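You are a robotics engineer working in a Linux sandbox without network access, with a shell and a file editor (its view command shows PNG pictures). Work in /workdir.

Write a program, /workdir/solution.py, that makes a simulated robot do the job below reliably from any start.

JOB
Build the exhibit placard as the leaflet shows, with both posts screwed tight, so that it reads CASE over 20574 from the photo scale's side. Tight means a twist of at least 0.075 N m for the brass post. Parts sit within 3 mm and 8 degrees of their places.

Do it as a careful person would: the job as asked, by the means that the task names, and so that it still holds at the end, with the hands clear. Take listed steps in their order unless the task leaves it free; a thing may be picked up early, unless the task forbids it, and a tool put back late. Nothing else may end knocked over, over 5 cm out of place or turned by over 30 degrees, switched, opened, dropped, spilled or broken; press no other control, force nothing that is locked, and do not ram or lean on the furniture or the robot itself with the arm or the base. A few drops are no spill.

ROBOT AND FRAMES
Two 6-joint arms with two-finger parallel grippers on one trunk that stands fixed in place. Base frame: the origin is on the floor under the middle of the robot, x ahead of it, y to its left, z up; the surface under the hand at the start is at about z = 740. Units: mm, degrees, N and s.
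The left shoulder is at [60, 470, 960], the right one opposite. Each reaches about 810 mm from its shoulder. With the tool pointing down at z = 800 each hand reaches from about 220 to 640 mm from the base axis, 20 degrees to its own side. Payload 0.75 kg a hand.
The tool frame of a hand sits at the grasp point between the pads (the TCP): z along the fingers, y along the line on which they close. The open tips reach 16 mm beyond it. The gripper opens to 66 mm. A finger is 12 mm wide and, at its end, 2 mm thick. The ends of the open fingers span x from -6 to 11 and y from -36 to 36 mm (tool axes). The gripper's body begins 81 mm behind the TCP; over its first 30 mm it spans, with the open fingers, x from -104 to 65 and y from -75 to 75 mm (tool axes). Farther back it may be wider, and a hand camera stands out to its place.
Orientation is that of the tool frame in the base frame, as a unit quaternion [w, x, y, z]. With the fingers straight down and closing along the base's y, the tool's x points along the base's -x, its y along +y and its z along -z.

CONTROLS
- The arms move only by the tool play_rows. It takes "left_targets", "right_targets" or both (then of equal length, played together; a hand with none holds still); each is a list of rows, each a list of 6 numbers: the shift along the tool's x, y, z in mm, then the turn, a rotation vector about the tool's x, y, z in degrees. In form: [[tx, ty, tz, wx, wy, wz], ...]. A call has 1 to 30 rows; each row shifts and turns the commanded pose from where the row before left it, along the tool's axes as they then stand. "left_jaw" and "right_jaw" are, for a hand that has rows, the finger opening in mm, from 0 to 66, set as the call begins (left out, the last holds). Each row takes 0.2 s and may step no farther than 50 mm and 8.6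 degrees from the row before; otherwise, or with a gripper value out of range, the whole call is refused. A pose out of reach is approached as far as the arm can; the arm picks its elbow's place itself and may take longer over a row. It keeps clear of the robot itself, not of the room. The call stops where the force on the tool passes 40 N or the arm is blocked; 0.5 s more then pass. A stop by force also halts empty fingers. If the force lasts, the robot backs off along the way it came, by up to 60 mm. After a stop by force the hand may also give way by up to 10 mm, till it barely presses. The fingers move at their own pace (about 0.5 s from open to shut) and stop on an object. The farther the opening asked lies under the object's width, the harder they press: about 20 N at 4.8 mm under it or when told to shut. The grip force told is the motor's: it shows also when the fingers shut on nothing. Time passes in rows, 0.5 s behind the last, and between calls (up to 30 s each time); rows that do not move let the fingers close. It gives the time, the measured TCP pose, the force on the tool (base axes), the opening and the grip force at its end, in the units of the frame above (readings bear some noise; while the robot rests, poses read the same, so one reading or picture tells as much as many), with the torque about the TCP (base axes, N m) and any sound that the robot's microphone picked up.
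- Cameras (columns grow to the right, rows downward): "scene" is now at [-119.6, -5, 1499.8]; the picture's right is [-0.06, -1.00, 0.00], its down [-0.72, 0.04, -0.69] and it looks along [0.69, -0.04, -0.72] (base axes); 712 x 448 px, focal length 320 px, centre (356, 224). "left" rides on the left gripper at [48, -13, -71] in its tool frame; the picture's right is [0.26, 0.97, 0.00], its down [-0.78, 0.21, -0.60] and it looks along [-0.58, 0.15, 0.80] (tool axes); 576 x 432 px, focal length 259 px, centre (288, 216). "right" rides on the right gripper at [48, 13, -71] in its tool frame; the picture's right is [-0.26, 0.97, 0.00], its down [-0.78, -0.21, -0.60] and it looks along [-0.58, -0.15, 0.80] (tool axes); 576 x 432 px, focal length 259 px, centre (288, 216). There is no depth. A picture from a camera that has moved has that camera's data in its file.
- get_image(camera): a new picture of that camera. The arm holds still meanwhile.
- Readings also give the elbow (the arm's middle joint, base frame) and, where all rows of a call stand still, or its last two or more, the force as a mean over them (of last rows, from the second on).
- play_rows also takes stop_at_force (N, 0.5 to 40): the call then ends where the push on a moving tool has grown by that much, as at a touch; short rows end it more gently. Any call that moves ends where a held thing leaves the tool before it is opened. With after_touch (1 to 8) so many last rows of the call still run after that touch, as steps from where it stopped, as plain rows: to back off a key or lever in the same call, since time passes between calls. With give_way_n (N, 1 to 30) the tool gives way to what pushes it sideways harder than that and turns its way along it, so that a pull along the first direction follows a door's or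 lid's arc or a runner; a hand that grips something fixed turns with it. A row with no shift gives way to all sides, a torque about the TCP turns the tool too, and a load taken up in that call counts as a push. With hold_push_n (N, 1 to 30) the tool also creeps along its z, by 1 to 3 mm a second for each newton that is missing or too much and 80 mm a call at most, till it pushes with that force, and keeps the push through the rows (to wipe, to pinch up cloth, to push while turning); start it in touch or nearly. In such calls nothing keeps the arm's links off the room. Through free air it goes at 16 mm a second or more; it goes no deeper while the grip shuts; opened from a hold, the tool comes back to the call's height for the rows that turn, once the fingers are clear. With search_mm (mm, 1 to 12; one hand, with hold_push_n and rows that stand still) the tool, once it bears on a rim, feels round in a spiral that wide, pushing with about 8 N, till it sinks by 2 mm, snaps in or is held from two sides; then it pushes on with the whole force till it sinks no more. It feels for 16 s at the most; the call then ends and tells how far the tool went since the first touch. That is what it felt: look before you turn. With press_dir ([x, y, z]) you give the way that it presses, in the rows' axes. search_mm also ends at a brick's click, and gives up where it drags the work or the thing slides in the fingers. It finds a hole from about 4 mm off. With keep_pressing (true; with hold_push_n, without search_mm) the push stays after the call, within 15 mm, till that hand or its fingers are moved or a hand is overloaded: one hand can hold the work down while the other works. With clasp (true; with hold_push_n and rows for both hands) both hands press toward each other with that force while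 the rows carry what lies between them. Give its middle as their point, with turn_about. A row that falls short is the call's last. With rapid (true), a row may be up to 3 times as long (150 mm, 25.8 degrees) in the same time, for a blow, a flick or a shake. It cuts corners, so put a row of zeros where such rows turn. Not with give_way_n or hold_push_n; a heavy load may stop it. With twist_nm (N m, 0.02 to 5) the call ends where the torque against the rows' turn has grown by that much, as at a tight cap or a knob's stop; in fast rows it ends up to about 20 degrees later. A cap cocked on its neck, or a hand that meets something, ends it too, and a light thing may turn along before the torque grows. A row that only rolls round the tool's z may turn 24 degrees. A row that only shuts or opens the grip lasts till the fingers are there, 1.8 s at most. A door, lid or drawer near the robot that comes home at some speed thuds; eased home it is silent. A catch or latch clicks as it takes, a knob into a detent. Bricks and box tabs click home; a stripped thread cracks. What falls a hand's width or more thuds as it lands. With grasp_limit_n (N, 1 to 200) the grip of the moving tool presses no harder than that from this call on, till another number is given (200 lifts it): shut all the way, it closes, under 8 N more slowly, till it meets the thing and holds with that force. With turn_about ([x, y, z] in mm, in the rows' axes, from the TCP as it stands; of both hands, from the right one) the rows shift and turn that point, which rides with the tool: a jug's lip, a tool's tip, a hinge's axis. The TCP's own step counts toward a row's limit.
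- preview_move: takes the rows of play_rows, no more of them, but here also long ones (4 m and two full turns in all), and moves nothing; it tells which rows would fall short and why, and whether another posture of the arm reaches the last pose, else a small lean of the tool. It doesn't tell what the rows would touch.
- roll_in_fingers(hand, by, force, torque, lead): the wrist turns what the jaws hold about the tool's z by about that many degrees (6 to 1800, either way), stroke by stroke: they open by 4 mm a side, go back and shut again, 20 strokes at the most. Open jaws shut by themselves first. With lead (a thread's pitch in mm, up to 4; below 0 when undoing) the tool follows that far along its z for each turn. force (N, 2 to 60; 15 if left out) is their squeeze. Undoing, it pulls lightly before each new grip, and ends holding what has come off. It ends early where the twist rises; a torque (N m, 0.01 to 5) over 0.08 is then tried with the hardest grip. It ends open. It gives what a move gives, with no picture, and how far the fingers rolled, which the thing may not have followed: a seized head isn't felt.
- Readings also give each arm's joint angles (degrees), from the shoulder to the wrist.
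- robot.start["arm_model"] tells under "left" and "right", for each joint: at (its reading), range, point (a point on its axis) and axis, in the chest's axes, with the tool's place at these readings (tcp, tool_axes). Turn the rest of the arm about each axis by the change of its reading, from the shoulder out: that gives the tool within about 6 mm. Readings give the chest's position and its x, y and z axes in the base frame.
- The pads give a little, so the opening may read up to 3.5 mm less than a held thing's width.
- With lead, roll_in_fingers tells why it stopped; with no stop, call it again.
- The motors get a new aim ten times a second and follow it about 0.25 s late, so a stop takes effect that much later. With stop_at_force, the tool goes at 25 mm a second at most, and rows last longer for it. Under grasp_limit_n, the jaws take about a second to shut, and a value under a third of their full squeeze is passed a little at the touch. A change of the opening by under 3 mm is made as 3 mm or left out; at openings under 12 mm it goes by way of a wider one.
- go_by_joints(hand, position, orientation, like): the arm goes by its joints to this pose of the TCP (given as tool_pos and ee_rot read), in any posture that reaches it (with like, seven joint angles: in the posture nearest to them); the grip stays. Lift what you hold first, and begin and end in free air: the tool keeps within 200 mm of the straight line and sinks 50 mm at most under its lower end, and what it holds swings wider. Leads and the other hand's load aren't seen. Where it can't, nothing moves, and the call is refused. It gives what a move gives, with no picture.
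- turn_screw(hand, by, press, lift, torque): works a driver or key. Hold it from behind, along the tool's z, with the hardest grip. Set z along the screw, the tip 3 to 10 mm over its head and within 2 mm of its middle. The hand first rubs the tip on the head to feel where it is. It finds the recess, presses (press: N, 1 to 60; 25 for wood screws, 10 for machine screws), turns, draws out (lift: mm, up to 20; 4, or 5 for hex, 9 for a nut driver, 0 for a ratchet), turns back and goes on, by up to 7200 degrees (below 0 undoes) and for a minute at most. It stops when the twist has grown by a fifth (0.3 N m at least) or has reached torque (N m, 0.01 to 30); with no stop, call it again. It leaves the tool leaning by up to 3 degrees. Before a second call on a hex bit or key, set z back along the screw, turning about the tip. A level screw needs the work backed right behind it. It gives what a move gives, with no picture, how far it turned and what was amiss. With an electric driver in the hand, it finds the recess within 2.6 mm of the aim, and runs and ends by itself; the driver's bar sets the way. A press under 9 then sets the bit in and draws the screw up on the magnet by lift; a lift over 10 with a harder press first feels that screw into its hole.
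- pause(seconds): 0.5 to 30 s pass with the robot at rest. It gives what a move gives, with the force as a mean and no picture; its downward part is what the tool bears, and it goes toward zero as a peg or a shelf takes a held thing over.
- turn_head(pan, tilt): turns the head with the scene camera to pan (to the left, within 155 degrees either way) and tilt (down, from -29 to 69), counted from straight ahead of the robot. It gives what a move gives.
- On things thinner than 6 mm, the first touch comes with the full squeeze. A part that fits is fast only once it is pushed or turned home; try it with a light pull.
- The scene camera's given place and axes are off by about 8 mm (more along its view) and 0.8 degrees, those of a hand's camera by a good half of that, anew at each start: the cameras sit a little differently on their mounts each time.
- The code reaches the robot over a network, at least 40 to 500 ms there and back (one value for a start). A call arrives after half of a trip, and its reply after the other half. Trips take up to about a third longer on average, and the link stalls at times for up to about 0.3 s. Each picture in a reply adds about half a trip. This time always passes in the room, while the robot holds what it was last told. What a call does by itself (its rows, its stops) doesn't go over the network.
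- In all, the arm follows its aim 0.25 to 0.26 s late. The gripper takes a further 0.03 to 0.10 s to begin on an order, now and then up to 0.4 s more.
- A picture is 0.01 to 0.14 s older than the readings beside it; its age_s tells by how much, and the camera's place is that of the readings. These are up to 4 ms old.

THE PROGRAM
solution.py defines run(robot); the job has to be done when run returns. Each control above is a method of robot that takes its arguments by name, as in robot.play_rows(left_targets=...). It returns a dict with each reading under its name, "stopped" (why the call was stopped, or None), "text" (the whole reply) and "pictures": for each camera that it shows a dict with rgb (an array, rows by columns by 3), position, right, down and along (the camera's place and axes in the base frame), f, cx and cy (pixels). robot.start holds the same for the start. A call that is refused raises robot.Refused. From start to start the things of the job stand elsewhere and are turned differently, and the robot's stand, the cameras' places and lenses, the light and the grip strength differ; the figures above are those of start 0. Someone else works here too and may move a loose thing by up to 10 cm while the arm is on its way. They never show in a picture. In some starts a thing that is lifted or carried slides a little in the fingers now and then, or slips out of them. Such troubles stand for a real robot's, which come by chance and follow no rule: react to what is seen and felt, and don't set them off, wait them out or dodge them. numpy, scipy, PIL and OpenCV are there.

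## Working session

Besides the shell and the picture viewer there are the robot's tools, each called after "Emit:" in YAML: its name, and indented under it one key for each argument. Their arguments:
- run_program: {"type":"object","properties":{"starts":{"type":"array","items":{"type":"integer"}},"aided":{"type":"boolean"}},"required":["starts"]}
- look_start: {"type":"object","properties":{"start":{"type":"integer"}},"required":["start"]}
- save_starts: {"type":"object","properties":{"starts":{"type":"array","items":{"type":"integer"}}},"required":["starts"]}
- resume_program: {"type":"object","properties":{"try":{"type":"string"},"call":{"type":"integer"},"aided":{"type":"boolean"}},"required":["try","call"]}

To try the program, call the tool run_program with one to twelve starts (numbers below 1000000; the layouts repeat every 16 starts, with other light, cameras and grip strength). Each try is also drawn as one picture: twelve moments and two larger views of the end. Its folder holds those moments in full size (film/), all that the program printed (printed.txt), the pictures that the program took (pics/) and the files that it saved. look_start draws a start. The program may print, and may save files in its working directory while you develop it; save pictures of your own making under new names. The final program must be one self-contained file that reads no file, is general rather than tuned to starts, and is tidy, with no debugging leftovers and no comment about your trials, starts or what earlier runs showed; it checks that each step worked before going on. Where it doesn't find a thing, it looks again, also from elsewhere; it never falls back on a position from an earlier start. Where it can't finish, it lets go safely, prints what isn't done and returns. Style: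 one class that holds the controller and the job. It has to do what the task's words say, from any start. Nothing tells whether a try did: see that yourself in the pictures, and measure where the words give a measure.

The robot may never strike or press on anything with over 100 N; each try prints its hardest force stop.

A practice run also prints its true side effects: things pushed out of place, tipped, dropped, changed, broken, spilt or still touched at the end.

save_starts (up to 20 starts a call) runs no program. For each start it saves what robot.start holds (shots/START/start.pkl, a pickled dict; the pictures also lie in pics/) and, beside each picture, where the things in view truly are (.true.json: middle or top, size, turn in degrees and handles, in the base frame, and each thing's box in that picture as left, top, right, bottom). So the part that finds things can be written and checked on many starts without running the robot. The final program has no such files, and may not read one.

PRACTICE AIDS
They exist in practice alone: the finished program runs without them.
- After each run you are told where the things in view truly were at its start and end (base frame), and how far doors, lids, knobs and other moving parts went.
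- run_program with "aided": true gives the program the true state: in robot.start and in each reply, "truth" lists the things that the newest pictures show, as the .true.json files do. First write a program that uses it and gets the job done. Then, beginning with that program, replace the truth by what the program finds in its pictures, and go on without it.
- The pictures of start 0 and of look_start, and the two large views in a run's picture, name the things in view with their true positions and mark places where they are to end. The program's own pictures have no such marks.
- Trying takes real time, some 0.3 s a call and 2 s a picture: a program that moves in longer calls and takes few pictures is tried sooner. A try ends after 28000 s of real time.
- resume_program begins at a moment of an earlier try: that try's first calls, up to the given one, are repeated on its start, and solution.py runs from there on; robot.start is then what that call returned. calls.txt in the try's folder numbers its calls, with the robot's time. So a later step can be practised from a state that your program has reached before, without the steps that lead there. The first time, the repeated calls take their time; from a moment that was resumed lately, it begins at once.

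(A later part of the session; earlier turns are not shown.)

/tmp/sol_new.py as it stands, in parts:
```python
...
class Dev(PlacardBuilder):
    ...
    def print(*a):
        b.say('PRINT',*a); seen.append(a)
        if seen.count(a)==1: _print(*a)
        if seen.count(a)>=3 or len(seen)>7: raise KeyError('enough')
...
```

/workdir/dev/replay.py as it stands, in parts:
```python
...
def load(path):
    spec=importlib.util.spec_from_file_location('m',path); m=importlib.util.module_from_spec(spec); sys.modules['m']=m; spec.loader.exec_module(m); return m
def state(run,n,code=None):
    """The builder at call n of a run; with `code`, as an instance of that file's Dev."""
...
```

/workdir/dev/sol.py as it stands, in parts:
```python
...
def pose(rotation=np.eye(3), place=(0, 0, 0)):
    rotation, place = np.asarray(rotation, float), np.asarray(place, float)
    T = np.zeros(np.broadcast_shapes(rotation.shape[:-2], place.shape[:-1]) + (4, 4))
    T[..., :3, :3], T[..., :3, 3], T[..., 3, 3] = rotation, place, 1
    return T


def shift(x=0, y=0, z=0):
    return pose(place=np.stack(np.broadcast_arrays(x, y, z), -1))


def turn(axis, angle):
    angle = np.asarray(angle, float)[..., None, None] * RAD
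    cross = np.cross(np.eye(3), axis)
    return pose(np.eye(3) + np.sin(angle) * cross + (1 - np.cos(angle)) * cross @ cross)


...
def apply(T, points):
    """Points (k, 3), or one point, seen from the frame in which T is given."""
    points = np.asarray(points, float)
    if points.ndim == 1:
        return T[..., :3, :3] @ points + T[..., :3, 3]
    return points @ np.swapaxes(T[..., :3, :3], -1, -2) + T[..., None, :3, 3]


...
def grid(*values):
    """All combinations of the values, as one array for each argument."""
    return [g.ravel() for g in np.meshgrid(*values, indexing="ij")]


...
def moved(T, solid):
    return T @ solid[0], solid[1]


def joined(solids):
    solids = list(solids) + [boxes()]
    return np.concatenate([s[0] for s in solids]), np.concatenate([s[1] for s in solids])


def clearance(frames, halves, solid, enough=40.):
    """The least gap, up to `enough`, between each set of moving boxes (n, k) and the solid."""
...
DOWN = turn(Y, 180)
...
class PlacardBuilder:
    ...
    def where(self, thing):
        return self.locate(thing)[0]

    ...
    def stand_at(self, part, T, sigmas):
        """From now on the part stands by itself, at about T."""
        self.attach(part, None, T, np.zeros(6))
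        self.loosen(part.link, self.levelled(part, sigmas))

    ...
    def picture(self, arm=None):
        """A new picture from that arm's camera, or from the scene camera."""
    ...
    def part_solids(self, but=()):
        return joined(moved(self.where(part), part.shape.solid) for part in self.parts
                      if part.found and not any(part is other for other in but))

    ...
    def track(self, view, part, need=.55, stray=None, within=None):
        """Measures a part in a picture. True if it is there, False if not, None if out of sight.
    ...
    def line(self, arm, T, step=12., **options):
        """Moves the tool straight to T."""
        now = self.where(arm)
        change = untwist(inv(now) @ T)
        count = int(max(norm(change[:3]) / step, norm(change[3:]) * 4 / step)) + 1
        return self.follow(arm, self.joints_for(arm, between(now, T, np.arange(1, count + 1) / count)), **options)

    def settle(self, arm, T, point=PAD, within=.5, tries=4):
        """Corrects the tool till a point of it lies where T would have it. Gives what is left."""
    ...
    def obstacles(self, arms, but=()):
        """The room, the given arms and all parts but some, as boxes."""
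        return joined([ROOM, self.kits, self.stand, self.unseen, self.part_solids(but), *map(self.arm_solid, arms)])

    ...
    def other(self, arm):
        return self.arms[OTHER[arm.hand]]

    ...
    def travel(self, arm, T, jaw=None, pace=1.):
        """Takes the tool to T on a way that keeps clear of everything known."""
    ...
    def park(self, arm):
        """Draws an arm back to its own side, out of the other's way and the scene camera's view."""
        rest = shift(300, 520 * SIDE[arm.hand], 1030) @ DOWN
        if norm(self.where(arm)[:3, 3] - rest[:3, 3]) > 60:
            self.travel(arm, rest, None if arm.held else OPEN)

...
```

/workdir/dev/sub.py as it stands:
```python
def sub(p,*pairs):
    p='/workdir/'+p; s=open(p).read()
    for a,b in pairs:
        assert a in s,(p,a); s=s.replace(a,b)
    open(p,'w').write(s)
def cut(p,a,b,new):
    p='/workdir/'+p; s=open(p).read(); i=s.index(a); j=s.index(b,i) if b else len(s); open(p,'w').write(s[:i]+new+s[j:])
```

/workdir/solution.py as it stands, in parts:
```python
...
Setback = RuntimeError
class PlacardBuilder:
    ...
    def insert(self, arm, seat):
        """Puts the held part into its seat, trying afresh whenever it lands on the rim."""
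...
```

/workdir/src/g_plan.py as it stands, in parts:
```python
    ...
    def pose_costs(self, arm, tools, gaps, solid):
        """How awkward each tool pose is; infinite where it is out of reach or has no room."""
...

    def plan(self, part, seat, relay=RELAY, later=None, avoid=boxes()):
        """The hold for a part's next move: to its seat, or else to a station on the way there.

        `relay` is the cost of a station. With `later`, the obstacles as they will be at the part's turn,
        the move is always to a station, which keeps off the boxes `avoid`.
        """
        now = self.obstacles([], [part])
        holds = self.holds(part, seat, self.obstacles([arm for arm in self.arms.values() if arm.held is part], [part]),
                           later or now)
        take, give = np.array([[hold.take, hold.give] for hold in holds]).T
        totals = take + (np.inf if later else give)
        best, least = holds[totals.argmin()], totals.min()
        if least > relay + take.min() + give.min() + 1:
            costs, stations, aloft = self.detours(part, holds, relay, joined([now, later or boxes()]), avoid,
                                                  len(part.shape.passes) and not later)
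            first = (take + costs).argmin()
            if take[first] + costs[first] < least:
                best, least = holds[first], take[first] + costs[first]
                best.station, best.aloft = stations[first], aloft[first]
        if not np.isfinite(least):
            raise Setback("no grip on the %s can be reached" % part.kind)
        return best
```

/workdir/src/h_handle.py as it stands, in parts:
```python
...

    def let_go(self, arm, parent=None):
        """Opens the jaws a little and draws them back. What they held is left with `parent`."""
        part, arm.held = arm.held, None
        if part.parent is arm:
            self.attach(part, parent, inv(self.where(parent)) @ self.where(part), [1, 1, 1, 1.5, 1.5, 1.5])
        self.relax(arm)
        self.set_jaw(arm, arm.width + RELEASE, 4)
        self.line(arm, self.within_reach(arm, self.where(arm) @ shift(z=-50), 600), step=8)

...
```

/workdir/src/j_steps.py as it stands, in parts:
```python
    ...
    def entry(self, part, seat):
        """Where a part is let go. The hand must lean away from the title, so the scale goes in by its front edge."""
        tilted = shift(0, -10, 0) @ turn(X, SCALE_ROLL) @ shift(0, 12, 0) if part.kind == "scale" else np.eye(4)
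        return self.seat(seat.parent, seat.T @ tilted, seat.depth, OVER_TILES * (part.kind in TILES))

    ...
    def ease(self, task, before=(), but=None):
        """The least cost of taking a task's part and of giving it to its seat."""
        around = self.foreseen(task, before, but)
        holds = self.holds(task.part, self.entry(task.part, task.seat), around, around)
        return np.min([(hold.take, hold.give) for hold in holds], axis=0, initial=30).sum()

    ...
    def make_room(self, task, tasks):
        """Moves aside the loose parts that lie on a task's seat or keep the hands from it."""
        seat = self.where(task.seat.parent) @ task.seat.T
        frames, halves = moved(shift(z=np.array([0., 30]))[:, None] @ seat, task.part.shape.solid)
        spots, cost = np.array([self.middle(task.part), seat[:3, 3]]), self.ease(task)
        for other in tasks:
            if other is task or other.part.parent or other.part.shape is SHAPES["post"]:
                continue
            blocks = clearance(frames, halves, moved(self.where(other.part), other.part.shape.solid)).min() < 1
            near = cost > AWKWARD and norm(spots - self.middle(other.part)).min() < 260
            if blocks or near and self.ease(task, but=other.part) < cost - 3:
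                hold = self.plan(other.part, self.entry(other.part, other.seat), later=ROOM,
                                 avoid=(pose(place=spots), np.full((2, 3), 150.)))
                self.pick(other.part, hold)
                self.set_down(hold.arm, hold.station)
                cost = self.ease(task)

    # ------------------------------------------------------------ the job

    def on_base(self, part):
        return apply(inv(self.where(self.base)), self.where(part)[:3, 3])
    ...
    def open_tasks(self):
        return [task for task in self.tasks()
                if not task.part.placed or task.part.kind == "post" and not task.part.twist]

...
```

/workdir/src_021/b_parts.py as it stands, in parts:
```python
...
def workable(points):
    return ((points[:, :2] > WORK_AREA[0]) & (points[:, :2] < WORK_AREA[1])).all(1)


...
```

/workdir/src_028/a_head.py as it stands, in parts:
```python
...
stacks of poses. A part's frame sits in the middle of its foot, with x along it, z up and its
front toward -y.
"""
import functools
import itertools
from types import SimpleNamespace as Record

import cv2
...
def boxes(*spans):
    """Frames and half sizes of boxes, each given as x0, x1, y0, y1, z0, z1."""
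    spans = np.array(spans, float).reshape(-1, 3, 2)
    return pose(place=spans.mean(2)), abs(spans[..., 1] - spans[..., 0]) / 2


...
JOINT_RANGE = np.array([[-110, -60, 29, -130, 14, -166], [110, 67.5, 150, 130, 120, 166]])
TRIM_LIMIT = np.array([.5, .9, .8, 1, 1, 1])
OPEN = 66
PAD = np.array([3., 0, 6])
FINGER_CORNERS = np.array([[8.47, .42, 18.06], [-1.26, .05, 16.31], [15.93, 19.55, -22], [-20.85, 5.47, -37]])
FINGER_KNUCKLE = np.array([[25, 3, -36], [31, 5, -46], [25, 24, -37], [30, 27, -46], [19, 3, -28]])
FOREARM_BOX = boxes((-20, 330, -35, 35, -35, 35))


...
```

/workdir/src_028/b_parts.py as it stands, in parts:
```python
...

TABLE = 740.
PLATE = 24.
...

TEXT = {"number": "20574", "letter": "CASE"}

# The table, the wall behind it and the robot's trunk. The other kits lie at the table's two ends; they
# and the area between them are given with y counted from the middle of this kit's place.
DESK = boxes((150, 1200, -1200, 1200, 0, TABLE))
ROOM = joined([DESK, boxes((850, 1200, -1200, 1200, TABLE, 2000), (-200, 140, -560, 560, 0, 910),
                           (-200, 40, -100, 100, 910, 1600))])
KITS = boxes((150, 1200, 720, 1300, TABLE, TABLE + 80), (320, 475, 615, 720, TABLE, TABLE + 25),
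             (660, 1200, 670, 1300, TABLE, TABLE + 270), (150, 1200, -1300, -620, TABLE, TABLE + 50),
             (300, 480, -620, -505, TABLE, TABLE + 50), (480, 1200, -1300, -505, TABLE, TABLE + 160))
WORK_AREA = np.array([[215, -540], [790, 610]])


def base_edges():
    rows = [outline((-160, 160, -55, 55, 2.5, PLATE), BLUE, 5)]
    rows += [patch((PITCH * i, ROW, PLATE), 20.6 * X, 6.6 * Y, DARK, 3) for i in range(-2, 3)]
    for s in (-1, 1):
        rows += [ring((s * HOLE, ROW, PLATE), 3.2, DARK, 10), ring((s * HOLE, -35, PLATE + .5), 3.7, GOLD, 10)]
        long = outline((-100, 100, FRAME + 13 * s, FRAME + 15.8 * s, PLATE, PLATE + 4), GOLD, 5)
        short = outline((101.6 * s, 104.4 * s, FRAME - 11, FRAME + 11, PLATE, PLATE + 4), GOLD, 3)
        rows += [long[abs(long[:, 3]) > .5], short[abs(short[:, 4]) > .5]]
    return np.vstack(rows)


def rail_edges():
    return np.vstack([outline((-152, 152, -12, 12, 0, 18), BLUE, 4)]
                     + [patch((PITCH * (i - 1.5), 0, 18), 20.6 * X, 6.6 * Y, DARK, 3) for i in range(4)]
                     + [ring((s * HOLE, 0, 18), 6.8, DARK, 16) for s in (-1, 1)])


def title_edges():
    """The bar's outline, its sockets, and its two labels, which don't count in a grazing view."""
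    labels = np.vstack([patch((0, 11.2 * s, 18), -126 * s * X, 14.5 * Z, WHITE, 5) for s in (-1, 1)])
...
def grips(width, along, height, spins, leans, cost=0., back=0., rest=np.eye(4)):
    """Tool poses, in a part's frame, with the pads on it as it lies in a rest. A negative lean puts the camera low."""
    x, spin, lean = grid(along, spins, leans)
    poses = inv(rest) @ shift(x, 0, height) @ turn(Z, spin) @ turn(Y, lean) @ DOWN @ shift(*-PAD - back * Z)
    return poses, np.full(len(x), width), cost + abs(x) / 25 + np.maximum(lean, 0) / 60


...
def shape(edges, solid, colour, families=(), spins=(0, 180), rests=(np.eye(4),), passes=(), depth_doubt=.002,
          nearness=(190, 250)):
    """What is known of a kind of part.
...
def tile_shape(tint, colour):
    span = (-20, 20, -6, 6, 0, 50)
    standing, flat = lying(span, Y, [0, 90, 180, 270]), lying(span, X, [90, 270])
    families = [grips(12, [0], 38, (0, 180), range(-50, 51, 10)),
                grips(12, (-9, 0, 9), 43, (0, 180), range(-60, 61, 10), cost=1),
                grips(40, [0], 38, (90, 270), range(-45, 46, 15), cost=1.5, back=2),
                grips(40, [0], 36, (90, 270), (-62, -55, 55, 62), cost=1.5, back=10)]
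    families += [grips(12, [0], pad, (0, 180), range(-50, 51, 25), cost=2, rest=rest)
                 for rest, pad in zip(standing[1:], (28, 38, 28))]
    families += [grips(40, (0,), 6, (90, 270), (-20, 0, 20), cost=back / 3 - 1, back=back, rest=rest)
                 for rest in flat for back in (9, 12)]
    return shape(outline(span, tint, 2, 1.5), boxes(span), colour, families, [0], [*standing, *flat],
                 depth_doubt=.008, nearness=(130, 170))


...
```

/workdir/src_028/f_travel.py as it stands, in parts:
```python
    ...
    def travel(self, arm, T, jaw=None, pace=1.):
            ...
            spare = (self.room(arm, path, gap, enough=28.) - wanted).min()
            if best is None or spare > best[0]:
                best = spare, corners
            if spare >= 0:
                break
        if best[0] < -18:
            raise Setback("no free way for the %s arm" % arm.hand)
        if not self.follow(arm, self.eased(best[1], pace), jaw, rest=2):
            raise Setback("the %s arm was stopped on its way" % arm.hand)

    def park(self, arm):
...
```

View /workdir/v/a.png

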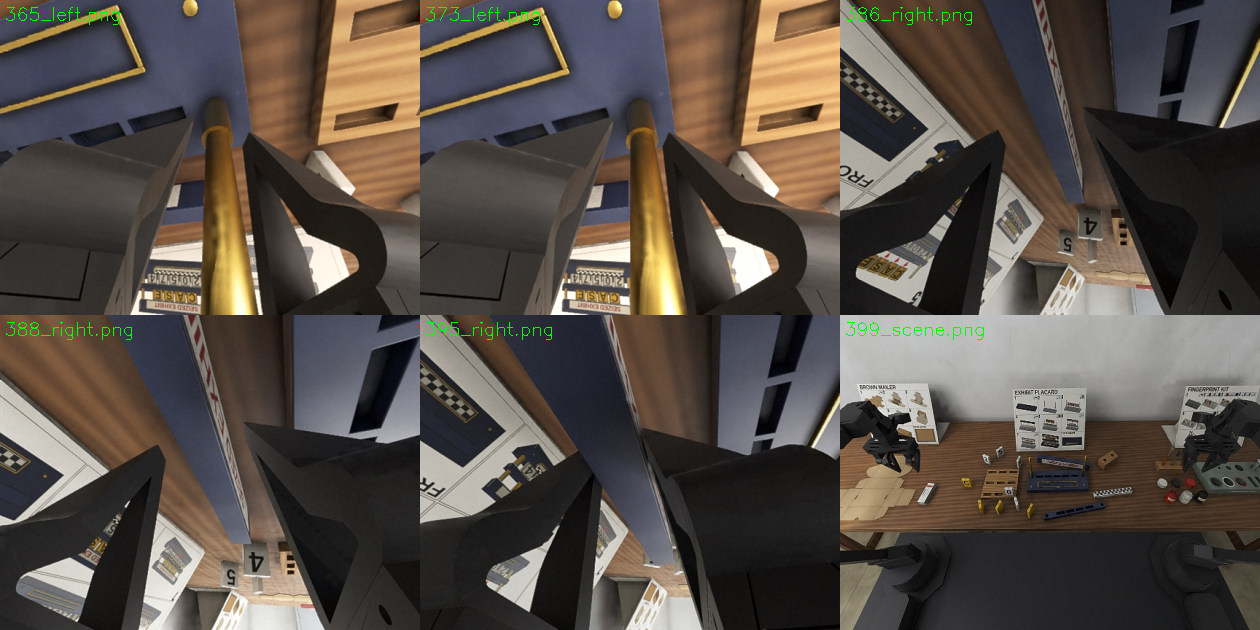

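```bash
cd /workdir && python3 - <<'E'
import sys; sys.path.insert(0,'dev')
from sub import sub,cut
cut('src/b_parts.py','TABLE = 740.','# The table, the wall','''TEXT = {"number": "20574", "letter": "CASE"}
TIGHT = .075        # N m, the least twist on a post
TILES = ("number", "letter")
BARS = ("rail", "title", "scale")

TABLE = 740.        # height of the table's top
PLATE = 24.         # thickness of the base
ROW = 20.           # y of the slots and the posts on the base
FRAME = -29.        # y of the scale's frame on the base
PITCH = 48.         # from one slot to the next
SLOT = 12.          # depth of a slot
HOLE = 138.         # x of the posts on the base
POST = 132.         # length of a post
STUB = 10.          # height at which its collar begins
SHOULDER = 50.      # height at which its collar ends
THREAD = 4.         # how far it sinks into its hole, and again as it is screwed in
SOCKET = 22.        # how far it reaches into the title
STORED = 30.        # how much of a stored post its stand hides
PAIR = 30.          # half the distance between the stored posts

SPREAD = 20         # how much wider than a part the jaws open to take it
RELEASE = 12        # and to let it go
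HOVER = 16          # how far over its seat's rim a part is brought
OVER_TILES = 68     # the height from which a tile comes down between its neighbours
SCALE_ROLL = 28     # how far the scale is tilted as it goes in
NUDGED = np.array([7, 7, .1, .1, .1, 4])    # the scatter of a part that may have been pushed

RELAY = 3           # the cost of setting a part down on its way
AWKWARD = 7         # the cost of a move above which room is made for it
HOPELESS = 11       # the cost of a grip above which a bar is first drawn nearer

''')
sub('src/f_travel.py',("""            raise Setback("the %s arm was stopped on its way" % arm.hand)
""","""            raise Setback("the %s arm was stopped on its way (%s)" % (arm.hand, self.reading["stopped"] or "out of reach"))
"""))
sub('src/f_travel.py',("""            raise Setback("the %s arm was stopped on its way (%s)" % (arm.hand, self.reading["stopped"] or "out of reach"))
""","""            why = self.reading["stopped"] or "out of reach"
            raise Setback("the %s arm was stopped on its way (%s)" % (arm.hand, why))
"""))
sub('src/a_head.py',("""front toward -y.
""","""front toward -y.

The robot's readings are some millimetres and degrees off, so every part is found, and every grip and
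fit is checked, by matching a model of the part's edges to the pictures. A step that goes wrong raises
a Setback, after which the table is surveyed afresh and the open steps are taken up again.
"""),
("""FOREARM_BOX = boxes((-20, 330, -35, 35, -35, 35))
""","""FOREARM_BOX = boxes((-20, 330, -35, 35, -35, 35))
"""),
("""TRIM_LIMIT = np.array([.5, .9, .8, 1, 1, 1])
OPEN = 66
PAD = np.array([3., 0, 6])
""","""TRIM_LIMIT = np.array([.5, .9, .8, 1, 1, 1])    # the most that a joint's command is corrected by
OPEN = 66
PAD = np.array([3., 0, 6])                      # where the pads bear, in the tool's frame
"""))
E
sed -n 1,45p src/b_parts.py | tail -12; python3 dev/build.py dev/e12.py dev/e13.py && python3 -c "import ast;ast.parse(open('solution.py').read())"; cat dev/e13.py; cat dev/brief.sh; cp -r src src_029
```

```text
# The table, the wall behind it and the robot's trunk. The other kits lie at the table's two ends; they
# and the area between them are given with y counted from the middle of this kit's place.
DESK = boxes((150, 1200, -1200, 1200, 0, TABLE))
ROOM = joined([DESK, boxes((850, 1200, -1200, 1200, TABLE, 2000), (-200, 140, -560, 560, 0, 910),
                           (-200, 40, -100, 100, 910, 1600))])
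KITS = boxes((150, 1200, 720, 1300, TABLE, TABLE + 80), (320, 475, 615, 720, TABLE, TABLE + 25),
             (660, 1200, 670, 1300, TABLE, TABLE + 270), (150, 1200, -1300, -620, TABLE, TABLE + 50),
             (300, 480, -620, -505, TABLE, TABLE + 50), (480, 1200, -1300, -505, TABLE, TABLE + 160))
WORK_AREA = np.array([[215, -540], [790, 610]])


def base_edges():
# lets three parts fall on their first lift or carry
_print=print
def _pick(s,part,hold):
    key=(part.kind,sum(p.placed for p in s.every(part.kind)))
    if key in s.drops and not hasattr(part.parent,'hand'): s.armed=s.drops.pop(key)
    s.say('>> pick',part.kind,part.number); PlacardBuilder.pick(s,part,hold)
def _command(s,arm,targets,jaw=None,**o):
    if s.armed is not None and arm.held and jaw is None:
        if len(targets)>s.armed:
            k,s.armed=s.armed,None; part=arm.held
            PlacardBuilder.command(s,arm,targets[:k+1]); s.say('DROP',part.kind,part.number,s.middle(part).round())
            s.set_jaw(arm,arm.width+9,3); s.set_jaw(arm,0,4); s.dropped=part
            arm.command,arm.way,arm.synced=s.read_tool(arm.hand),np.zeros(6),False
            return False
        s.armed-=len(targets)
    return PlacardBuilder.command(s,arm,targets,jaw,**o)
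def _survey(s):
    s.say('>> survey','t=%.0f'%s.reading['clock']); n=len(s.robot.log)
    try: PlacardBuilder.survey(s)
    finally:
        if s.dropped:
            p=s.dropped; c=s.middle(p); T=[t for r in s.robot.log[n:] for t in r[2].get('truth',[]) if KIND.get(t['name'])==p.kind]
            t=min(T,key=lambda t:norm(c-t['centre']),default={}); s.say('FOUND',p.kind,p.found,c.round(),'%.0f %.0f'%(heading(s.where(p)),tilt(s.where(p))),'truth',t.get('centre'),t.get('yaw'),t.get('tilt'))
Dev.pick=_pick; Dev.command=_command; Dev.survey=_survey; Dev.armed=Dev.dropped=None
def exp(b):
    global print
    seen=[]; rng=np.random.default_rng(int(abs(b.reading['left_tool_pos'][0])*10+b.reading['pictures']['scene']['rgb'][::9,::9].sum()))
    kinds=['post','number','rail','letter','title','scale']
    b.drops={(k,int(rng.integers(COUNTS.get(k,1)))):int(rng.integers(5,26)) for k in rng.choice(kinds,3,replace=False,p=[.12,.27,.15,.22,.12,.12])}; b.say('DROPS',b.drops)
    def print(*a):
        b.say('PRINT',*a); seen.append(a)
        if 'Setback' not in a[0]: _print(*a)
        if seen.count(a)>=4 and 'arm was stopped' not in a[0] or len(seen)>11: _print(*a); raise KeyError('enough')
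    b.build()
def run(robot): guarded(robot,exp)
#!/bin/bash
# brief.sh RUN from to [width]
awk -v a=$2 -v b=$3 '$1>=a && $1<=b' runs/$1/notes.txt | cut -c1-${4:-170}
```

Emit:
run_program:
  starts: [49,56,59,60,130,131]
  aided: true

```text
start 49: the program ran to its end; ended at 1852 s after 967 calls; force stops 0; side effects: none; picture: runs/029_start49/film.png
truly, at the start (base frame, mm): placard base middle [474.0, 52.0, 754.0], turned -87.0 degrees; number tile middle [308.0, 534.0, 765.0], turned -62.0 degrees; number tile middle [304.0, 402.0, 765.0], turned -69.0 degrees; number tile middle [604.0, 355.0, 765.0], turned 58.0 degrees; number tile middle [307.0, 465.0, 765.0], turned -175.0 degrees; number tile middle [632.0, 12.0, 765.0], turned -100.0 degrees; letter tile middle [613.0, 213.0, 765.0], turned 16.0 degrees; letter tile middle [310.0, 305.0, 765.0], turned 106.0 degrees; letter tile middle [617.0, 273.0, 765.0], turned 8.0 degrees; letter tile middle [290.0, 261.0, 765.0], turned -5.0 degrees; letter rail middle [322.0, 23.0, 749.0], turned -95.0 degrees; title bar middle [565.0, 70.0, 758.0], turned -90.0 degrees; photo scale middle [424.0, -232.0, 748.0], turned -81.0 degrees; brass post middle [634.0, -183.0, 812.0], turned -92.0 degrees; brass post middle [632.0, -243.0, 812.0], turned -92.0 degrees; tile block middle [450.0, 365.0, 748.0], turned -90.0 degrees
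truly, at the end (base frame, mm): placard base middle [477.0, 52.0, 754.0], turned -86.0 degrees; number tile middle [490.0, 149.0, 777.0], turned -86.0 degrees; number tile middle [494.0, 101.0, 777.0], turned -86.0 degrees; number tile middle [496.0, 53.0, 777.0], turned -86.0 degrees; number tile middle [500.0, 5.0, 777.0], turned -86.0 degrees; number tile middle [505.0, -43.0, 777.0], turned -86.0 degrees; letter tile middle [492.0, 124.0, 837.0], turned -86.0 degrees; letter tile middle [496.0, 76.0, 837.0], turned -86.0 degrees; letter tile middle [499.0, 28.0, 837.0], turned -86.0 degrees; letter tile middle [502.0, -19.0, 837.0], turned -86.0 degrees; letter rail middle [497.0, 52.0, 815.0], turned -86.0 degrees; title bar middle [498.0, 53.0, 884.0], turned 94.0 degrees; photo scale middle [448.0, 49.0, 772.0], turned -86.0 degrees; brass post middle [487.0, 191.0, 822.0], turned -14.0 degrees; brass post middle [507.0, -84.0, 822.0], turned -90.0 degrees; powder jar middle [365.0, -505.0, 763.0], turned -90.0 degrees
The placard is built.

start 56: the program ran to its end; ended at 2169 s after 962 calls; force stops 0; side effects: none; picture: runs/029_start56/film.png
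truly, at the start (base frame, mm): placard base middle [418.0, 63.0, 754.0], turned -81.0 degrees; number tile middle [318.0, 456.0, 765.0], turned 128.0 degrees; number tile middle [563.0, 141.0, 765.0], turned -23.0 degrees; number tile middle [591.0, 332.0, 765.0], turned -155.0 degrees; number tile middle [291.0, 268.0, 765.0], turned -101.0 degrees; number tile middle [320.0, 330.0, 765.0], turned -92.0 degrees; letter tile middle [671.0, 406.0, 765.0], turned 177.0 degrees; letter tile middle [580.0, 387.0, 765.0], turned -139.0 degrees; letter tile middle [497.0, 501.0, 765.0], turned 24.0 degrees; letter tile middle [613.0, 216.0, 765.0], turned -177.0 degrees; letter rail middle [290.0, -44.0, 749.0], turned -92.0 degrees; title bar middle [613.0, -69.0, 758.0], turned -88.0 degrees; photo scale middle [401.0, -314.0, 748.0], turned -84.0 degrees; brass post middle [502.0, -220.0, 812.0], turned -100.0 degrees; brass post middle [492.0, -280.0, 812.0], turned -100.0 degrees; tile block middle [450.0, 365.0, 748.0], turned -90.0 degrees
truly, at the end (base frame, mm): placard base middle [418.0, 63.0, 754.0], turned -81.0 degrees; number tile middle [423.0, 160.0, 777.0], turned -81.0 degrees; number tile middle [429.0, 114.0, 777.0], turned -81.0 degrees; number tile middle [437.0, 66.0, 777.0], turned -81.0 degrees; number tile middle [446.0, 18.0, 777.0], turned -81.0 degrees; number tile middle [453.0, -30.0, 777.0], turned -81.0 degrees; letter tile middle [427.0, 136.0, 837.0], turned -81.0 degrees; letter tile middle [435.0, 88.0, 837.0], turned -81.0 degrees; letter tile middle [443.0, 41.0, 837.0], turned -81.0 degrees; letter tile middle [450.0, -7.0, 837.0], turned -81.0 degrees; letter rail middle [438.0, 65.0, 815.0], turned -81.0 degrees; title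 bar middle [437.0, 66.0, 884.0], turned -81.0 degrees; photo scale middle [389.0, 57.0, 772.0], turned -81.0 degrees; brass post middle [416.0, 202.0, 822.0], turned -116.0 degrees; brass post middle [459.0, -71.0, 822.0], turned -112.0 degrees; powder jar middle [365.0, -505.0, 763.0], turned -90.0 degrees
The placard is built.

start 59: the program ran to its end; ended at 1925 s after 928 calls; force stops 0; side effects: none; picture: runs/029_start59/film.png
truly, at the start (base frame, mm): placard base middle [436.0, 19.0, 754.0], turned -92.0 degrees; number tile middle [575.0, 259.0, 765.0], turned 129.0 degrees; number tile middle [690.0, 399.0, 765.0], turned -74.0 degrees; number tile middle [616.0, 69.0, 765.0], turned -38.0 degrees; number tile middle [471.0, 498.0, 765.0], turned -39.0 degrees; number tile middle [329.0, 222.0, 765.0], turned 38.0 degrees; letter tile middle [715.0, 279.0, 765.0], turned 124.0 degrees; letter tile middle [288.0, 171.0, 765.0], turned -134.0 degrees; letter tile middle [641.0, 142.0, 765.0], turned -120.0 degrees; letter tile middle [318.0, 287.0, 765.0], turned -73.0 degrees; letter rail middle [340.0, 20.0, 749.0], turned -90.0 degrees; title bar middle [556.0, 33.0, 758.0], turned 84.0 degrees; photo scale middle [417.0, -314.0, 748.0], turned 51.0 degrees; brass post middle [547.0, -232.0, 812.0], turned -78.0 degrees; brass post middle [559.0, -291.0, 812.0], turned -78.0 degrees; tile block middle [450.0, 315.0, 748.0], turned -90.0 degrees
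truly, at the end (base frame, mm): placard base middle [436.0, 20.0, 754.0], turned -92.0 degrees; number tile middle [459.0, 116.0, 777.0], turned -92.0 degrees; number tile middle [458.0, 67.0, 777.0], turned -92.0 degrees; number tile middle [456.0, 18.0, 777.0], turned -92.0 degrees; number tile middle [455.0, -30.0, 777.0], turned -92.0 degrees; number tile middle [453.0, -77.0, 777.0], turned -92.0 degrees; letter tile middle [459.0, 90.0, 837.0], turned -92.0 degrees; letter tile middle [458.0, 41.0, 837.0], turned -92.0 degrees; letter tile middle [455.0, -6.0, 837.0], turned -92.0 degrees; letter tile middle [454.0, -54.0, 837.0], turned -92.0 degrees; letter rail middle [456.0, 18.0, 815.0], turned -92.0 degrees; title bar middle [456.0, 18.0, 884.0], turned 88.0 degrees; photo scale middle [407.0, 20.0, 772.0], turned 88.0 degrees; brass post middle [461.0, 157.0, 822.0], turned -24.0 degrees; brass post middle [451.0, -119.0, 822.0], turned -72.0 degrees; powder jar middle [365.0, -555.0, 763.0], turned -90.0 degrees
The placard is built.

start 60: the program ran to its end; ended at 1985 s after 843 calls; force stops 0; side effects: ep tile s on the floor; picture: runs/029_start60/film.png
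truly, at the start (base frame, mm): placard base middle [438.0, -41.0, 754.0], turned -89.0 degrees; number tile middle [584.0, 237.0, 765.0], turned -61.0 degrees; number tile middle [433.0, 466.0, 765.0], turned -14.0 degrees; number tile middle [334.0, 225.0, 765.0], turned -42.0 degrees; number tile middle [279.0, 98.0, 765.0], turned -164.0 degrees; number tile middle [327.0, 310.0, 765.0], turned 175.0 degrees; letter tile middle [530.0, 395.0, 765.0], turned -72.0 degrees; letter tile middle [274.0, 285.0, 765.0], turned -80.0 degrees; letter tile middle [327.0, 350.0, 765.0], turned -16.0 degrees; letter tile middle [449.0, 417.0, 765.0], turned -157.0 degrees; letter rail middle [340.0, -34.0, 749.0], turned -89.0 degrees; title bar middle [559.0, -68.0, 758.0], turned -82.0 degrees; photo scale middle [323.0, -328.0, 748.0], turned -65.0 degrees; brass post middle [454.0, -303.0, 812.0], turned -91.0 degrees; brass post middle [453.0, -363.0, 812.0], turned -91.0 degrees; tile block middle [450.0, 265.0, 748.0], turned -90.0 degrees
truly, at the end (base frame, mm): placard base middle [436.0, -41.0, 754.0], turned -89.0 degrees; number tile middle [454.0, 56.0, 777.0], turned -89.0 degrees; number tile middle [456.0, 7.0, 777.0], turned -88.0 degrees; number tile middle [457.0, -41.0, 777.0], turned -88.0 degrees; number tile middle [458.0, -89.0, 777.0], turned -89.0 degrees; number tile middle [460.0, -135.0, 777.0], turned -89.0 degrees; letter tile middle [456.0, 31.0, 837.0], turned -89.0 degrees; letter tile middle [457.0, -16.0, 837.0], turned -87.0 degrees; letter tile middle [449.0, 417.0, 765.0], turned -157.0 degrees; letter rail middle [457.0, -40.0, 815.0], turned -88.0 degrees; title bar middle [559.0, -68.0, 758.0], turned -82.0 degrees; photo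 scale middle [323.0, -328.0, 748.0], turned -65.0 degrees; brass post middle [453.0, 98.0, 822.0], turned -170.0 degrees; brass post middle [460.0, -178.0, 822.0], turned -84.0 degrees; post block middle [453.0, -334.0, 758.0], turned -92.0 degrees; powder brush middle [545.0, -638.0, 813.0], turned -90.0 degrees
Setback: the letter can't be found.
                                                                            ^^^^^^^^^^^^^^^^^^^^^^^^
KeyError: 'enough'

start 130: the program ran to its end; ended at 1133 s after 369 calls; force stops 0; side effects: none; picture: runs/029_start130/film.png
truly, at the start (base frame, mm): placard base middle [445.0, 65.0, 754.0], turned -91.0 degrees; number tile middle [594.0, 108.0, 765.0], turned -163.0 degrees; number tile middle [601.0, 478.0, 765.0], turned -16.0 degrees; number tile middle [276.0, 171.0, 765.0], turned 44.0 degrees; number tile middle [495.0, 511.0, 765.0], turned -161.0 degrees; number tile middle [606.0, 24.0, 765.0], turned -68.0 degrees; letter tile middle [638.0, 213.0, 765.0], turned -166.0 degrees; letter tile middle [289.0, 380.0, 765.0], turned 108.0 degrees; letter tile middle [293.0, 253.0, 765.0], turned 137.0 degrees; letter tile middle [573.0, 283.0, 765.0], turned 133.0 degrees; letter rail middle [350.0, 91.0, 749.0], turned -88.0 degrees; title bar middle [574.0, -262.0, 758.0], turned -96.0 degrees; photo scale middle [329.0, -257.0, 748.0], turned -59.0 degrees; brass post middle [484.0, -211.0, 812.0], turned -76.0 degrees; brass post middle [498.0, -269.0, 812.0], turned -76.0 degrees; post block middle [493.0, -241.0, 758.0], turned -76.0 degrees
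truly, at the end (base frame, mm): placard base middle [445.0, 65.0, 754.0], turned -91.0 degrees; number tile middle [594.0, 108.0, 765.0], turned -163.0 degrees; number tile middle [601.0, 478.0, 765.0], turned -16.0 degrees; number tile middle [276.0, 171.0, 765.0], turned 44.0 degrees; number tile middle [495.0, 511.0, 765.0], turned -161.0 degrees; number tile middle [606.0, 24.0, 765.0], turned -68.0 degrees; letter tile middle [638.0, 213.0, 765.0], turned -166.0 degrees; letter tile middle [289.0, 380.0, 765.0], turned 108.0 degrees; letter tile middle [293.0, 253.0, 765.0], turned 137.0 degrees; letter tile middle [573.0, 283.0, 765.0], turned 133.0 degrees; letter rail middle [323.0, 92.0, 749.0], turned -97.0 degrees; title bar middle [574.0, -262.0, 758.0], turned -96.0 degrees; photo scale middle [329.0, -257.0, 748.0], turned -59.0 degrees; brass post middle [380.0, 20.0, 748.0], turned 177.0 degrees; brass post middle [461.0, -73.0, 822.0], turned -104.0 degrees; tile block middle [450.0, 365.0, 748.0], turned -90.0 degrees
Setback: no grip on the post can be reached.
                                                                            ^^^^^^^^^^^^^^^^^^^^^^^^
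KeyError: 'enough'

start 131: the program ran to its end; ended at 1550 s after 590 calls; force stops 0; side effects: none; picture: runs/029_start131/film.png
truly, at the start (base frame, mm): placard base middle [439.0, -28.0, 754.0], turned -89.0 degrees; number tile middle [305.0, 178.0, 765.0], turned -119.0 degrees; number tile middle [397.0, 407.0, 765.0], turned -119.0 degrees; number tile middle [636.0, -131.0, 765.0], turned -71.0 degrees; number tile middle [671.0, 202.0, 765.0], turned 141.0 degrees; number tile middle [633.0, 85.0, 765.0], turned 160.0 degrees; letter tile middle [534.0, -103.0, 765.0], turned 107.0 degrees; letter tile middle [318.0, 333.0, 765.0], turned -24.0 degrees; letter tile middle [589.0, 288.0, 765.0], turned 141.0 degrees; letter tile middle [579.0, 211.0, 765.0], turned 158.0 degrees; letter rail middle [310.0, -50.0, 749.0], turned -104.0 degrees; title bar middle [581.0, -40.0, 758.0], turned 89.0 degrees; photo scale middle [462.0, -386.0, 748.0], turned 109.0 degrees; brass post middle [602.0, -285.0, 812.0], turned -64.0 degrees; brass post middle [628.0, -339.0, 812.0], turned -64.0 degrees; tile block middle [450.0, 265.0, 748.0], turned -90.0 degrees
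truly, at the end (base frame, mm): placard base middle [439.0, -27.0, 754.0], turned -90.0 degrees; number tile middle [358.0, 25.0, 754.0], turned -13.0 degrees; number tile middle [459.0, 21.0, 777.0], turned -90.0 degrees; number tile middle [458.0, -27.0, 777.0], turned -90.0 degrees; number tile middle [459.0, -75.0, 777.0], turned -89.0 degrees; number tile middle [460.0, -123.0, 777.0], turned -89.0 degrees; letter tile middle [534.0, -103.0, 765.0], turned 107.0 degrees; letter tile middle [318.0, 333.0, 765.0], turned -24.0 degrees; letter tile middle [589.0, 288.0, 765.0], turned 141.0 degrees; letter tile middle [579.0, 211.0, 765.0], turned 158.0 degrees; letter rail middle [307.0, -50.0, 749.0], turned -103.0 degrees; title bar middle [581.0, -40.0, 758.0], turned 89.0 degrees; photo scale middle [462.0, -386.0, 748.0], turned 109.0 degrees; brass post middle [458.0, 111.0, 822.0], turned 23.0 degrees; brass post middle [460.0, -165.0, 822.0], turned -57.0 degrees; tile block middle [450.0, 265.0, 748.0], turned -90.0 degrees
Setback: no grip on the number can be reached.
                                                                            ^^^^^^^^^^^^^^^^^^^^^^^^
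KeyError: 'enough'
```

```bash
cd /workdir && for r in 029_start130 029_start131; do echo == $r; grep -E "DROP|FOUND|PRINT|>> (pick|set_down)" runs/$r/notes.txt | tail -14 | cut -c1-170; done; cat dev/replay.py | head -30
```

```text
== 029_start130
237 FOUND post True [366. -31. 762.] 103 28 truth [380.0, 20.0, 748.0] 177.0 91
237 >> pick post 7
242 PRINT Setback: the post is not where it was.
264 FOUND post True [371.  13. 748.] -92 91 truth [380.0, 20.0, 748.0] 177.0 91
264 PRINT Setback: no grip on the post can be reached.
297 FOUND post True [372. -36. 768.] 116 26 truth [380.0, 20.0, 748.0] 177.0 91
297 >> pick post 7
301 PRINT Setback: the post is not where it was.
322 FOUND post True [371.  12. 748.] -94 90 truth [380.0, 20.0, 748.0] 177.0 91
322 PRINT Setback: no grip on the post can be reached.
344 FOUND post True [372.  14. 747.] -94 91 truth [380.0, 20.0, 748.0] 177.0 91
344 PRINT Setback: no grip on the post can be reached.
369 FOUND post True [371.  14. 748.] -95 91 truth [380.0, 20.0, 748.0] 177.0 91
369 PRINT Setback: no grip on the post can be reached.
== 029_start131
419 >> pick number 13
431 >> set_down t=1152
439 >> pick number 13
478 >> pick number 14
505 >> pick number 16
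514 >> set_down t=1334
521 >> pick number 16
550 PRINT Setback: no grip on the number can be reached.
564 FOUND number True [357.  28. 754.] -13 90 truth [358.0, 25.0, 754.0] -13.0 90
564 PRINT Setback: no grip on the number can be reached.
577 FOUND number True [357.  28. 754.] -13 90 truth [358.0, 25.0, 754.0] -13.0 90
577 PRINT Setback: no grip on the number can be reached.
590 FOUND number True [357.  28. 754.] -13 90 truth [358.0, 25.0, 754.0] -13.0 90
590 PRINT Setback: no grip on the number can be reached.
"""replay.py RUN N -> runs the run's own solution on its log up to call N; pickles the builder's state to /tmp/state_RUN_N.pkl"""
import sys,pickle,os,importlib.util,numpy as np
class Stop(BaseException): pass
class Fake:
    class Refused(Exception): pass
    def __init__(s,start,log,n): s.start=start; s.log=log; s.i=0; s.n=n
    def __getattr__(s,name):
        def g(**a):
            if s.i>=s.n or s.i>=len(s.log): raise Stop()
            nm,args,r=s.log[s.i]; s.i+=1
            if nm!=name: print('DIVERGED at',s.i,nm,name); raise Stop()
            if 'refused' in r: raise s.Refused(r['refused'])
            return r
        return g
def load(path):
    spec=importlib.util.spec_from_file_location('m',path); m=importlib.util.module_from_spec(spec); sys.modules['m']=m; spec.loader.exec_module(m); return m
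def state(run,n,code=None):
    """The builder at call n of a run; with `code`, as an instance of that file's Dev."""
    f='/tmp/state_%s_%d.pkl'%(run,n); d='/workdir/runs/'+run
    if not os.path.exists(f):
        m=load(d+'/solution.py'); start,log=pickle.load(open(d+'/log.pkl','rb'))
        b=m.Dev(Fake(start,log,n))
        try: m.exp(b)
        except (Stop,KeyError): pass
        for p in b.parts: p.shape='BARE' if p.shape is m.BARE_POST else p.kind
        st={k:v for k,v in b.__dict__.items() if k not in('robot','fits','glyphs','these','lastfit')}
        pickle.dump(st,open(f,'wb'))
    m=load(code or '/workdir/dev/sol.py'); st=pickle.load(open(f,'rb'))
    b=m.Dev.__new__(m.Dev); b.__dict__.update(st); b.fits=[];b.glyphs=[];b.these=[];b.lastfit=None
    b.robot=m.Record(log=[],notes=[],Refused=Fake.Refused)
```

```bash
cd /workdir && python3 - <<'E'
import pickle,cv2,numpy as np
out=[]
for run in ('029_start130','029_start131'):
    st,log=pickle.load(open(f'runs/{run}/log.pkl','rb'))
    ims=[(n+1,a['camera'],r['pictures'][a['camera']]['rgb']) for n,(name,a,r) in enumerate(log) if name=='get_image']
    hand=[i for i in ims if i[1]!='scene'][-2:]; scene=[i for i in ims if i[1]=='scene'][-1]
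    row=[cv2.resize(scene[2][130:280,256:456,::-1],(420,315),interpolation=cv2.INTER_CUBIC)]+[cv2.resize(np.ascontiguousarray(i[2][::-1,::-1,::-1]),(420,315),interpolation=cv2.INTER_AREA) for i in hand]
    out.append(np.hstack(row)); print(run,[i[:2] for i in hand],scene[:2])
cv2.imwrite('v/a.png',np.vstack(out))
E
```

```text
029_start130 [(366, 'left'), (369, 'left')] (347, 'scene')
029_start131 [(588, 'left'), (590, 'left')] (579, 'scene')
```

View /workdir/v/a.png

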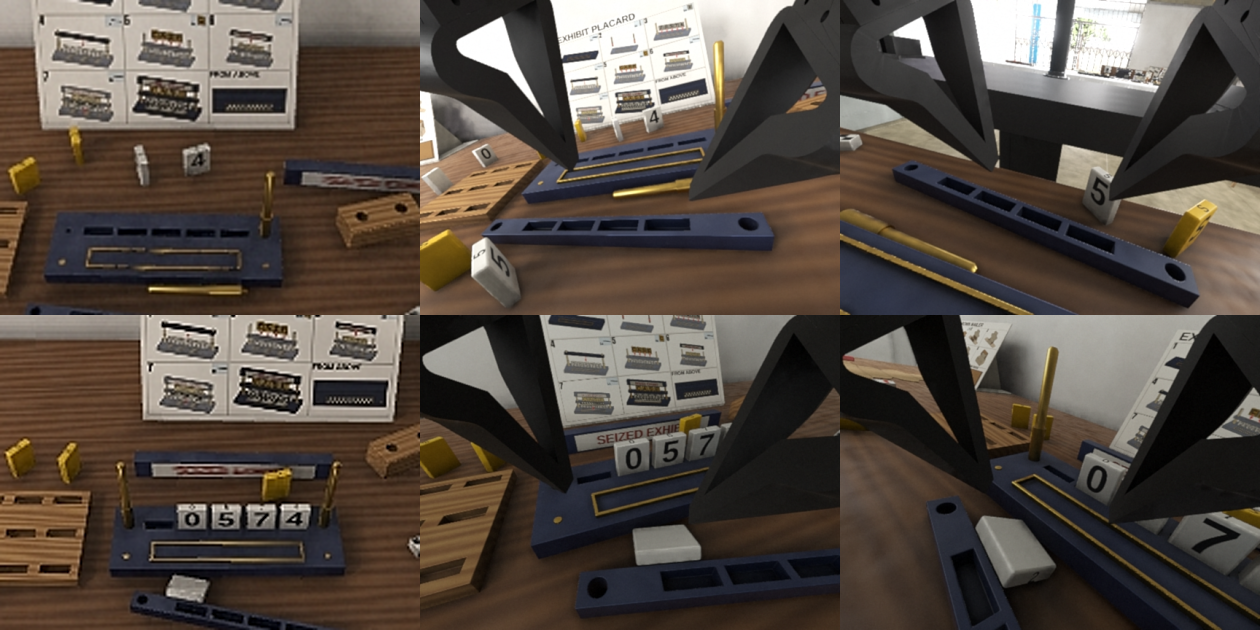

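```bash
cd /workdir && python3 - <<'E'
import sys; sys.path.insert(0,'dev')
from sub import sub
sub('src/b_parts.py',("""                 for rest in flat for back in (9, 12)]
""","""                 for rest in flat for back in (9, 12)]
    families += [grips(50, (0,), 6, (0, 180), (-25, 0, 25), cost=4, back=10, rest=rest) for rest in flat]
"""),("""HOPELESS = 11 ""","""NO_GRIP = 30        # the cost that stands for no grip at all
HOPELESS = 11 """))
s=open('src/b_parts.py').read()
a="NO_GRIP = 30        # the cost that stands for no grip at all\n"; b="HOPELESS = 11       # the cost of a grip above which a bar is first drawn nearer\n"
assert a+b in s; open('src/b_parts.py','w').write(s.replace(a+b,b+a))
sub('src/g_plan.py',("""    def plan(self, part, seat, relay""",'''    def plan_rake(self, part):
        """An arm, and its tool poses, for drawing a part toward free space with the shut fingertips; or None."""
        T, middle, around, options = self.where(part), self.middle(part), self.obstacles([], [part]), []
        frames, halves = moved(T, part.shape.solid)
        spin, roll, lean = grid((90, 270), (-36, -18, 0, 18, 36), (-40, -20, 0, 20))
        tips = turn(Z, spin) @ turn(X, roll) @ turn(Y, lean) @ DOWN @ shift(-4, 0, -17.5)
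        top = middle[2] + (abs(frames[:, 2, :3]) * halves).sum(1).max()
        for facing in turn(Z, np.arange(0, 360, 20)):
            way = facing[:3, 0]
            places = shift(*np.outer(way[:2], np.arange(0, 61, 10)), 25) @ T
            free = clearance(*moved(shift(z=-21) @ places[:, None], part.shape.solid), self.part_solids([part]), 25.)
            if free.min() < free[0] - 1 or not self.workable(places[:, :3, 3] - 40 * X).all():
                continue
            rear = (halves[0] / np.maximum(abs(way @ frames[0, :3, :3]), 1e-3)).min()
            for arm, start in itertools.product(self.arms.values(), (-rear - 6, -rear, 4 - rear)):
                along, height = start + np.array([0, 0, 10, 25, 50]), np.array([top + 15, top - 4, top - 8, 0, 0])
                points = np.c_[middle[:2] + np.outer(along, way[:2]), np.maximum(height, TABLE + 6)]
                tools = (pose(place=points) @ facing)[:, None] @ tips
                costs = self.pose_costs(arm, tools, 0, around).max(0) + (start + rear - free[-1]) / 4
                options.append(Record(arm=arm, tools=tools[:, costs.argmin()], cost=costs.min()))
        return min([option for option in options if np.isfinite(option.cost)], key=lambda o: o.cost, default=None)

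    def plan(self, part, seat, relay'''))
sub('src/g_plan.py',("""            places = shift(*np.outer(way[:2], np.arange(0, 61, 10)), 25) @ T
            free = clearance(*moved(shift(z=-21) @ places[:, None], part.shape.solid), self.part_solids([part]), 25.)
""","""            places = shift(*np.outer(way[:2], np.arange(0, 61, 10))) @ T
            free = clearance(*moved(places[:, None], part.shape.solid), beside, 25.)
"""),("""        top = middle[2] + (abs(frames[:, 2, :3]) * halves).sum(1).max()
""","""        top = middle[2] + (abs(frames[:, 2, :3]) * halves).sum(1).max()
        beside = joined([self.kits, self.stand, self.part_solids([part])])
"""),("""                options.append(Record(arm=arm, tools=tools[:, costs.argmin()], cost=costs.min()))
        return min([option for option in options if np.isfinite(option.cost)], key=lambda o: o.cost, default=None)
""","""                if np.isfinite(costs.min()):
                    options.append(Record(arm=arm, tools=tools[:, costs.argmin()], cost=costs.min()))
        return min(options, key=lambda stroke: stroke.cost, default=None)
"""))
sub('src/h_handle.py',("""    def let_go(self, arm, parent=None):""",'''    def rake(self, part):
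        """Draws a fallen part that no grip reaches away from what is next to it."""
        stroke = self.plan_rake(part)
        if stroke is None:
            return
        arm, first = stroke.arm, stroke.tools[0]
        self.park(self.other(arm))
        self.travel(arm, first @ shift(z=-50), OPEN)
        view = self.picture(arm)
        self.track(view, self.base)
        self.track(view, part)
        self.line(arm, first, jaw=0)
        self.settle(arm, first, within=1.2)
        for tool in [*stroke.tools[1:], shift(z=70) @ stroke.tools[-1]]:
            self.line(arm, tool, step=3, free=False)
        part.found = False
        raise Setback("the %s had to be drawn free" % part.kind)

    def let_go(self, arm, parent=None):'''))
sub('src/j_steps.py',("axis=0, initial=30).sum()","axis=0, initial=NO_GRIP).sum()"),
("""                cost = self.ease(task)

""","""                cost = self.ease(task)
        if cost >= NO_GRIP and task.part.astray and not task.part.parent:
            self.rake(task.part)

"""),('''"""Moves aside the loose parts that lie on a task's seat or keep the hands from it."""''','''"""Moves aside the loose parts that lie on a task's seat or keep the hands from it, or else its own part."""'''))
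E
python3 dev/build.py dev/e12.py dev/e13.py && cat > /tmp/t.py <<'E'
import sys,time; sys.path.insert(0,'/workdir/dev')
import replay,numpy as np
run,n,kind=sys.argv[1],int(sys.argv[2]),sys.argv[3]
b=replay.state(run,n); b=b[-1] if isinstance(b,tuple) and hasattr(b[-1],'parts') else b[0] if isinstance(b,tuple) else b
m=sys.modules['m']; np.set_printoptions(precision=1,suppress=True)
for t in b.open_tasks():
    p=t.part
    if p.kind==kind and p.astray:
        print(run,p.kind,b.middle(p),'ease',b.ease(t))
        try: h=b.plan(p,b.entry(p,t.seat)); print('plan',h.arm.hand,h.width,h.take,h.station is not None)
        except Exception as e: print(e)
        t0=time.time(); s=b.plan_rake(p)
        print('rake',s and (s.arm.hand,round(s.cost,1),m.apply(s.tools,np.array([4,0,17.5])).round().tolist(),s.tools[0][:3,2]),round(time.time()-t0,1))
        if p.kind=='post':
            b.stand_at(p,m.shift(9)@b.where(p),[1]*6); s=b.plan_rake(p)
            print('rake at truth',s and (s.arm.hand,round(s.cost,1),m.apply(s.tools,np.array([4,0,17.5])).round().tolist(),s.tools[0][:3,2]))
E
tail -5 dev/replay.py; (OMP_NUM_THREADS=1 timeout 570 python3 /tmp/t.py 029_start130 264 post > /tmp/a.txt 2>&1 &  OMP_NUM_THREADS=1 timeout 570 python3 /tmp/t.py 029_start131 564 number > /tmp/b.txt 2>&1; wait); tail -n 6 /tmp/a.txt /tmp/b.txt | cut -c1-300
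```

```text
    b=m.Dev.__new__(m.Dev); b.__dict__.update(st); b.fits=[];b.glyphs=[];b.these=[];b.lastfit=None
    b.robot=m.Record(log=[],notes=[],Refused=Fake.Refused)
    for p in b.parts: p.shape=m.BARE_POST if p.shape=='BARE' else m.SHAPES[p.kind]
    return m,b
if __name__=='__main__': state(sys.argv[1],int(sys.argv[2]))
==> /tmp/a.txt <==
029_start130 post [371.4  13.  747.8] ease 30.48513167787201
no grip on the post can be reached
rake None 0.1
rake at truth None

==> /tmp/b.txt <==
029_start131 number [356.8  28.3 754.2] ease 6.33901382351557
plan left 50 4.127161521187733 True
rake ('left', np.float64(-2.0), [[362.0, 59.0, 784.0], [362.0, 59.0, 765.0], [360.0, 49.0, 761.0], [358.0, 34.0, 746.0], [353.0, 10.0, 746.0]], array([-0.,  0., -1.])) 0.0
```

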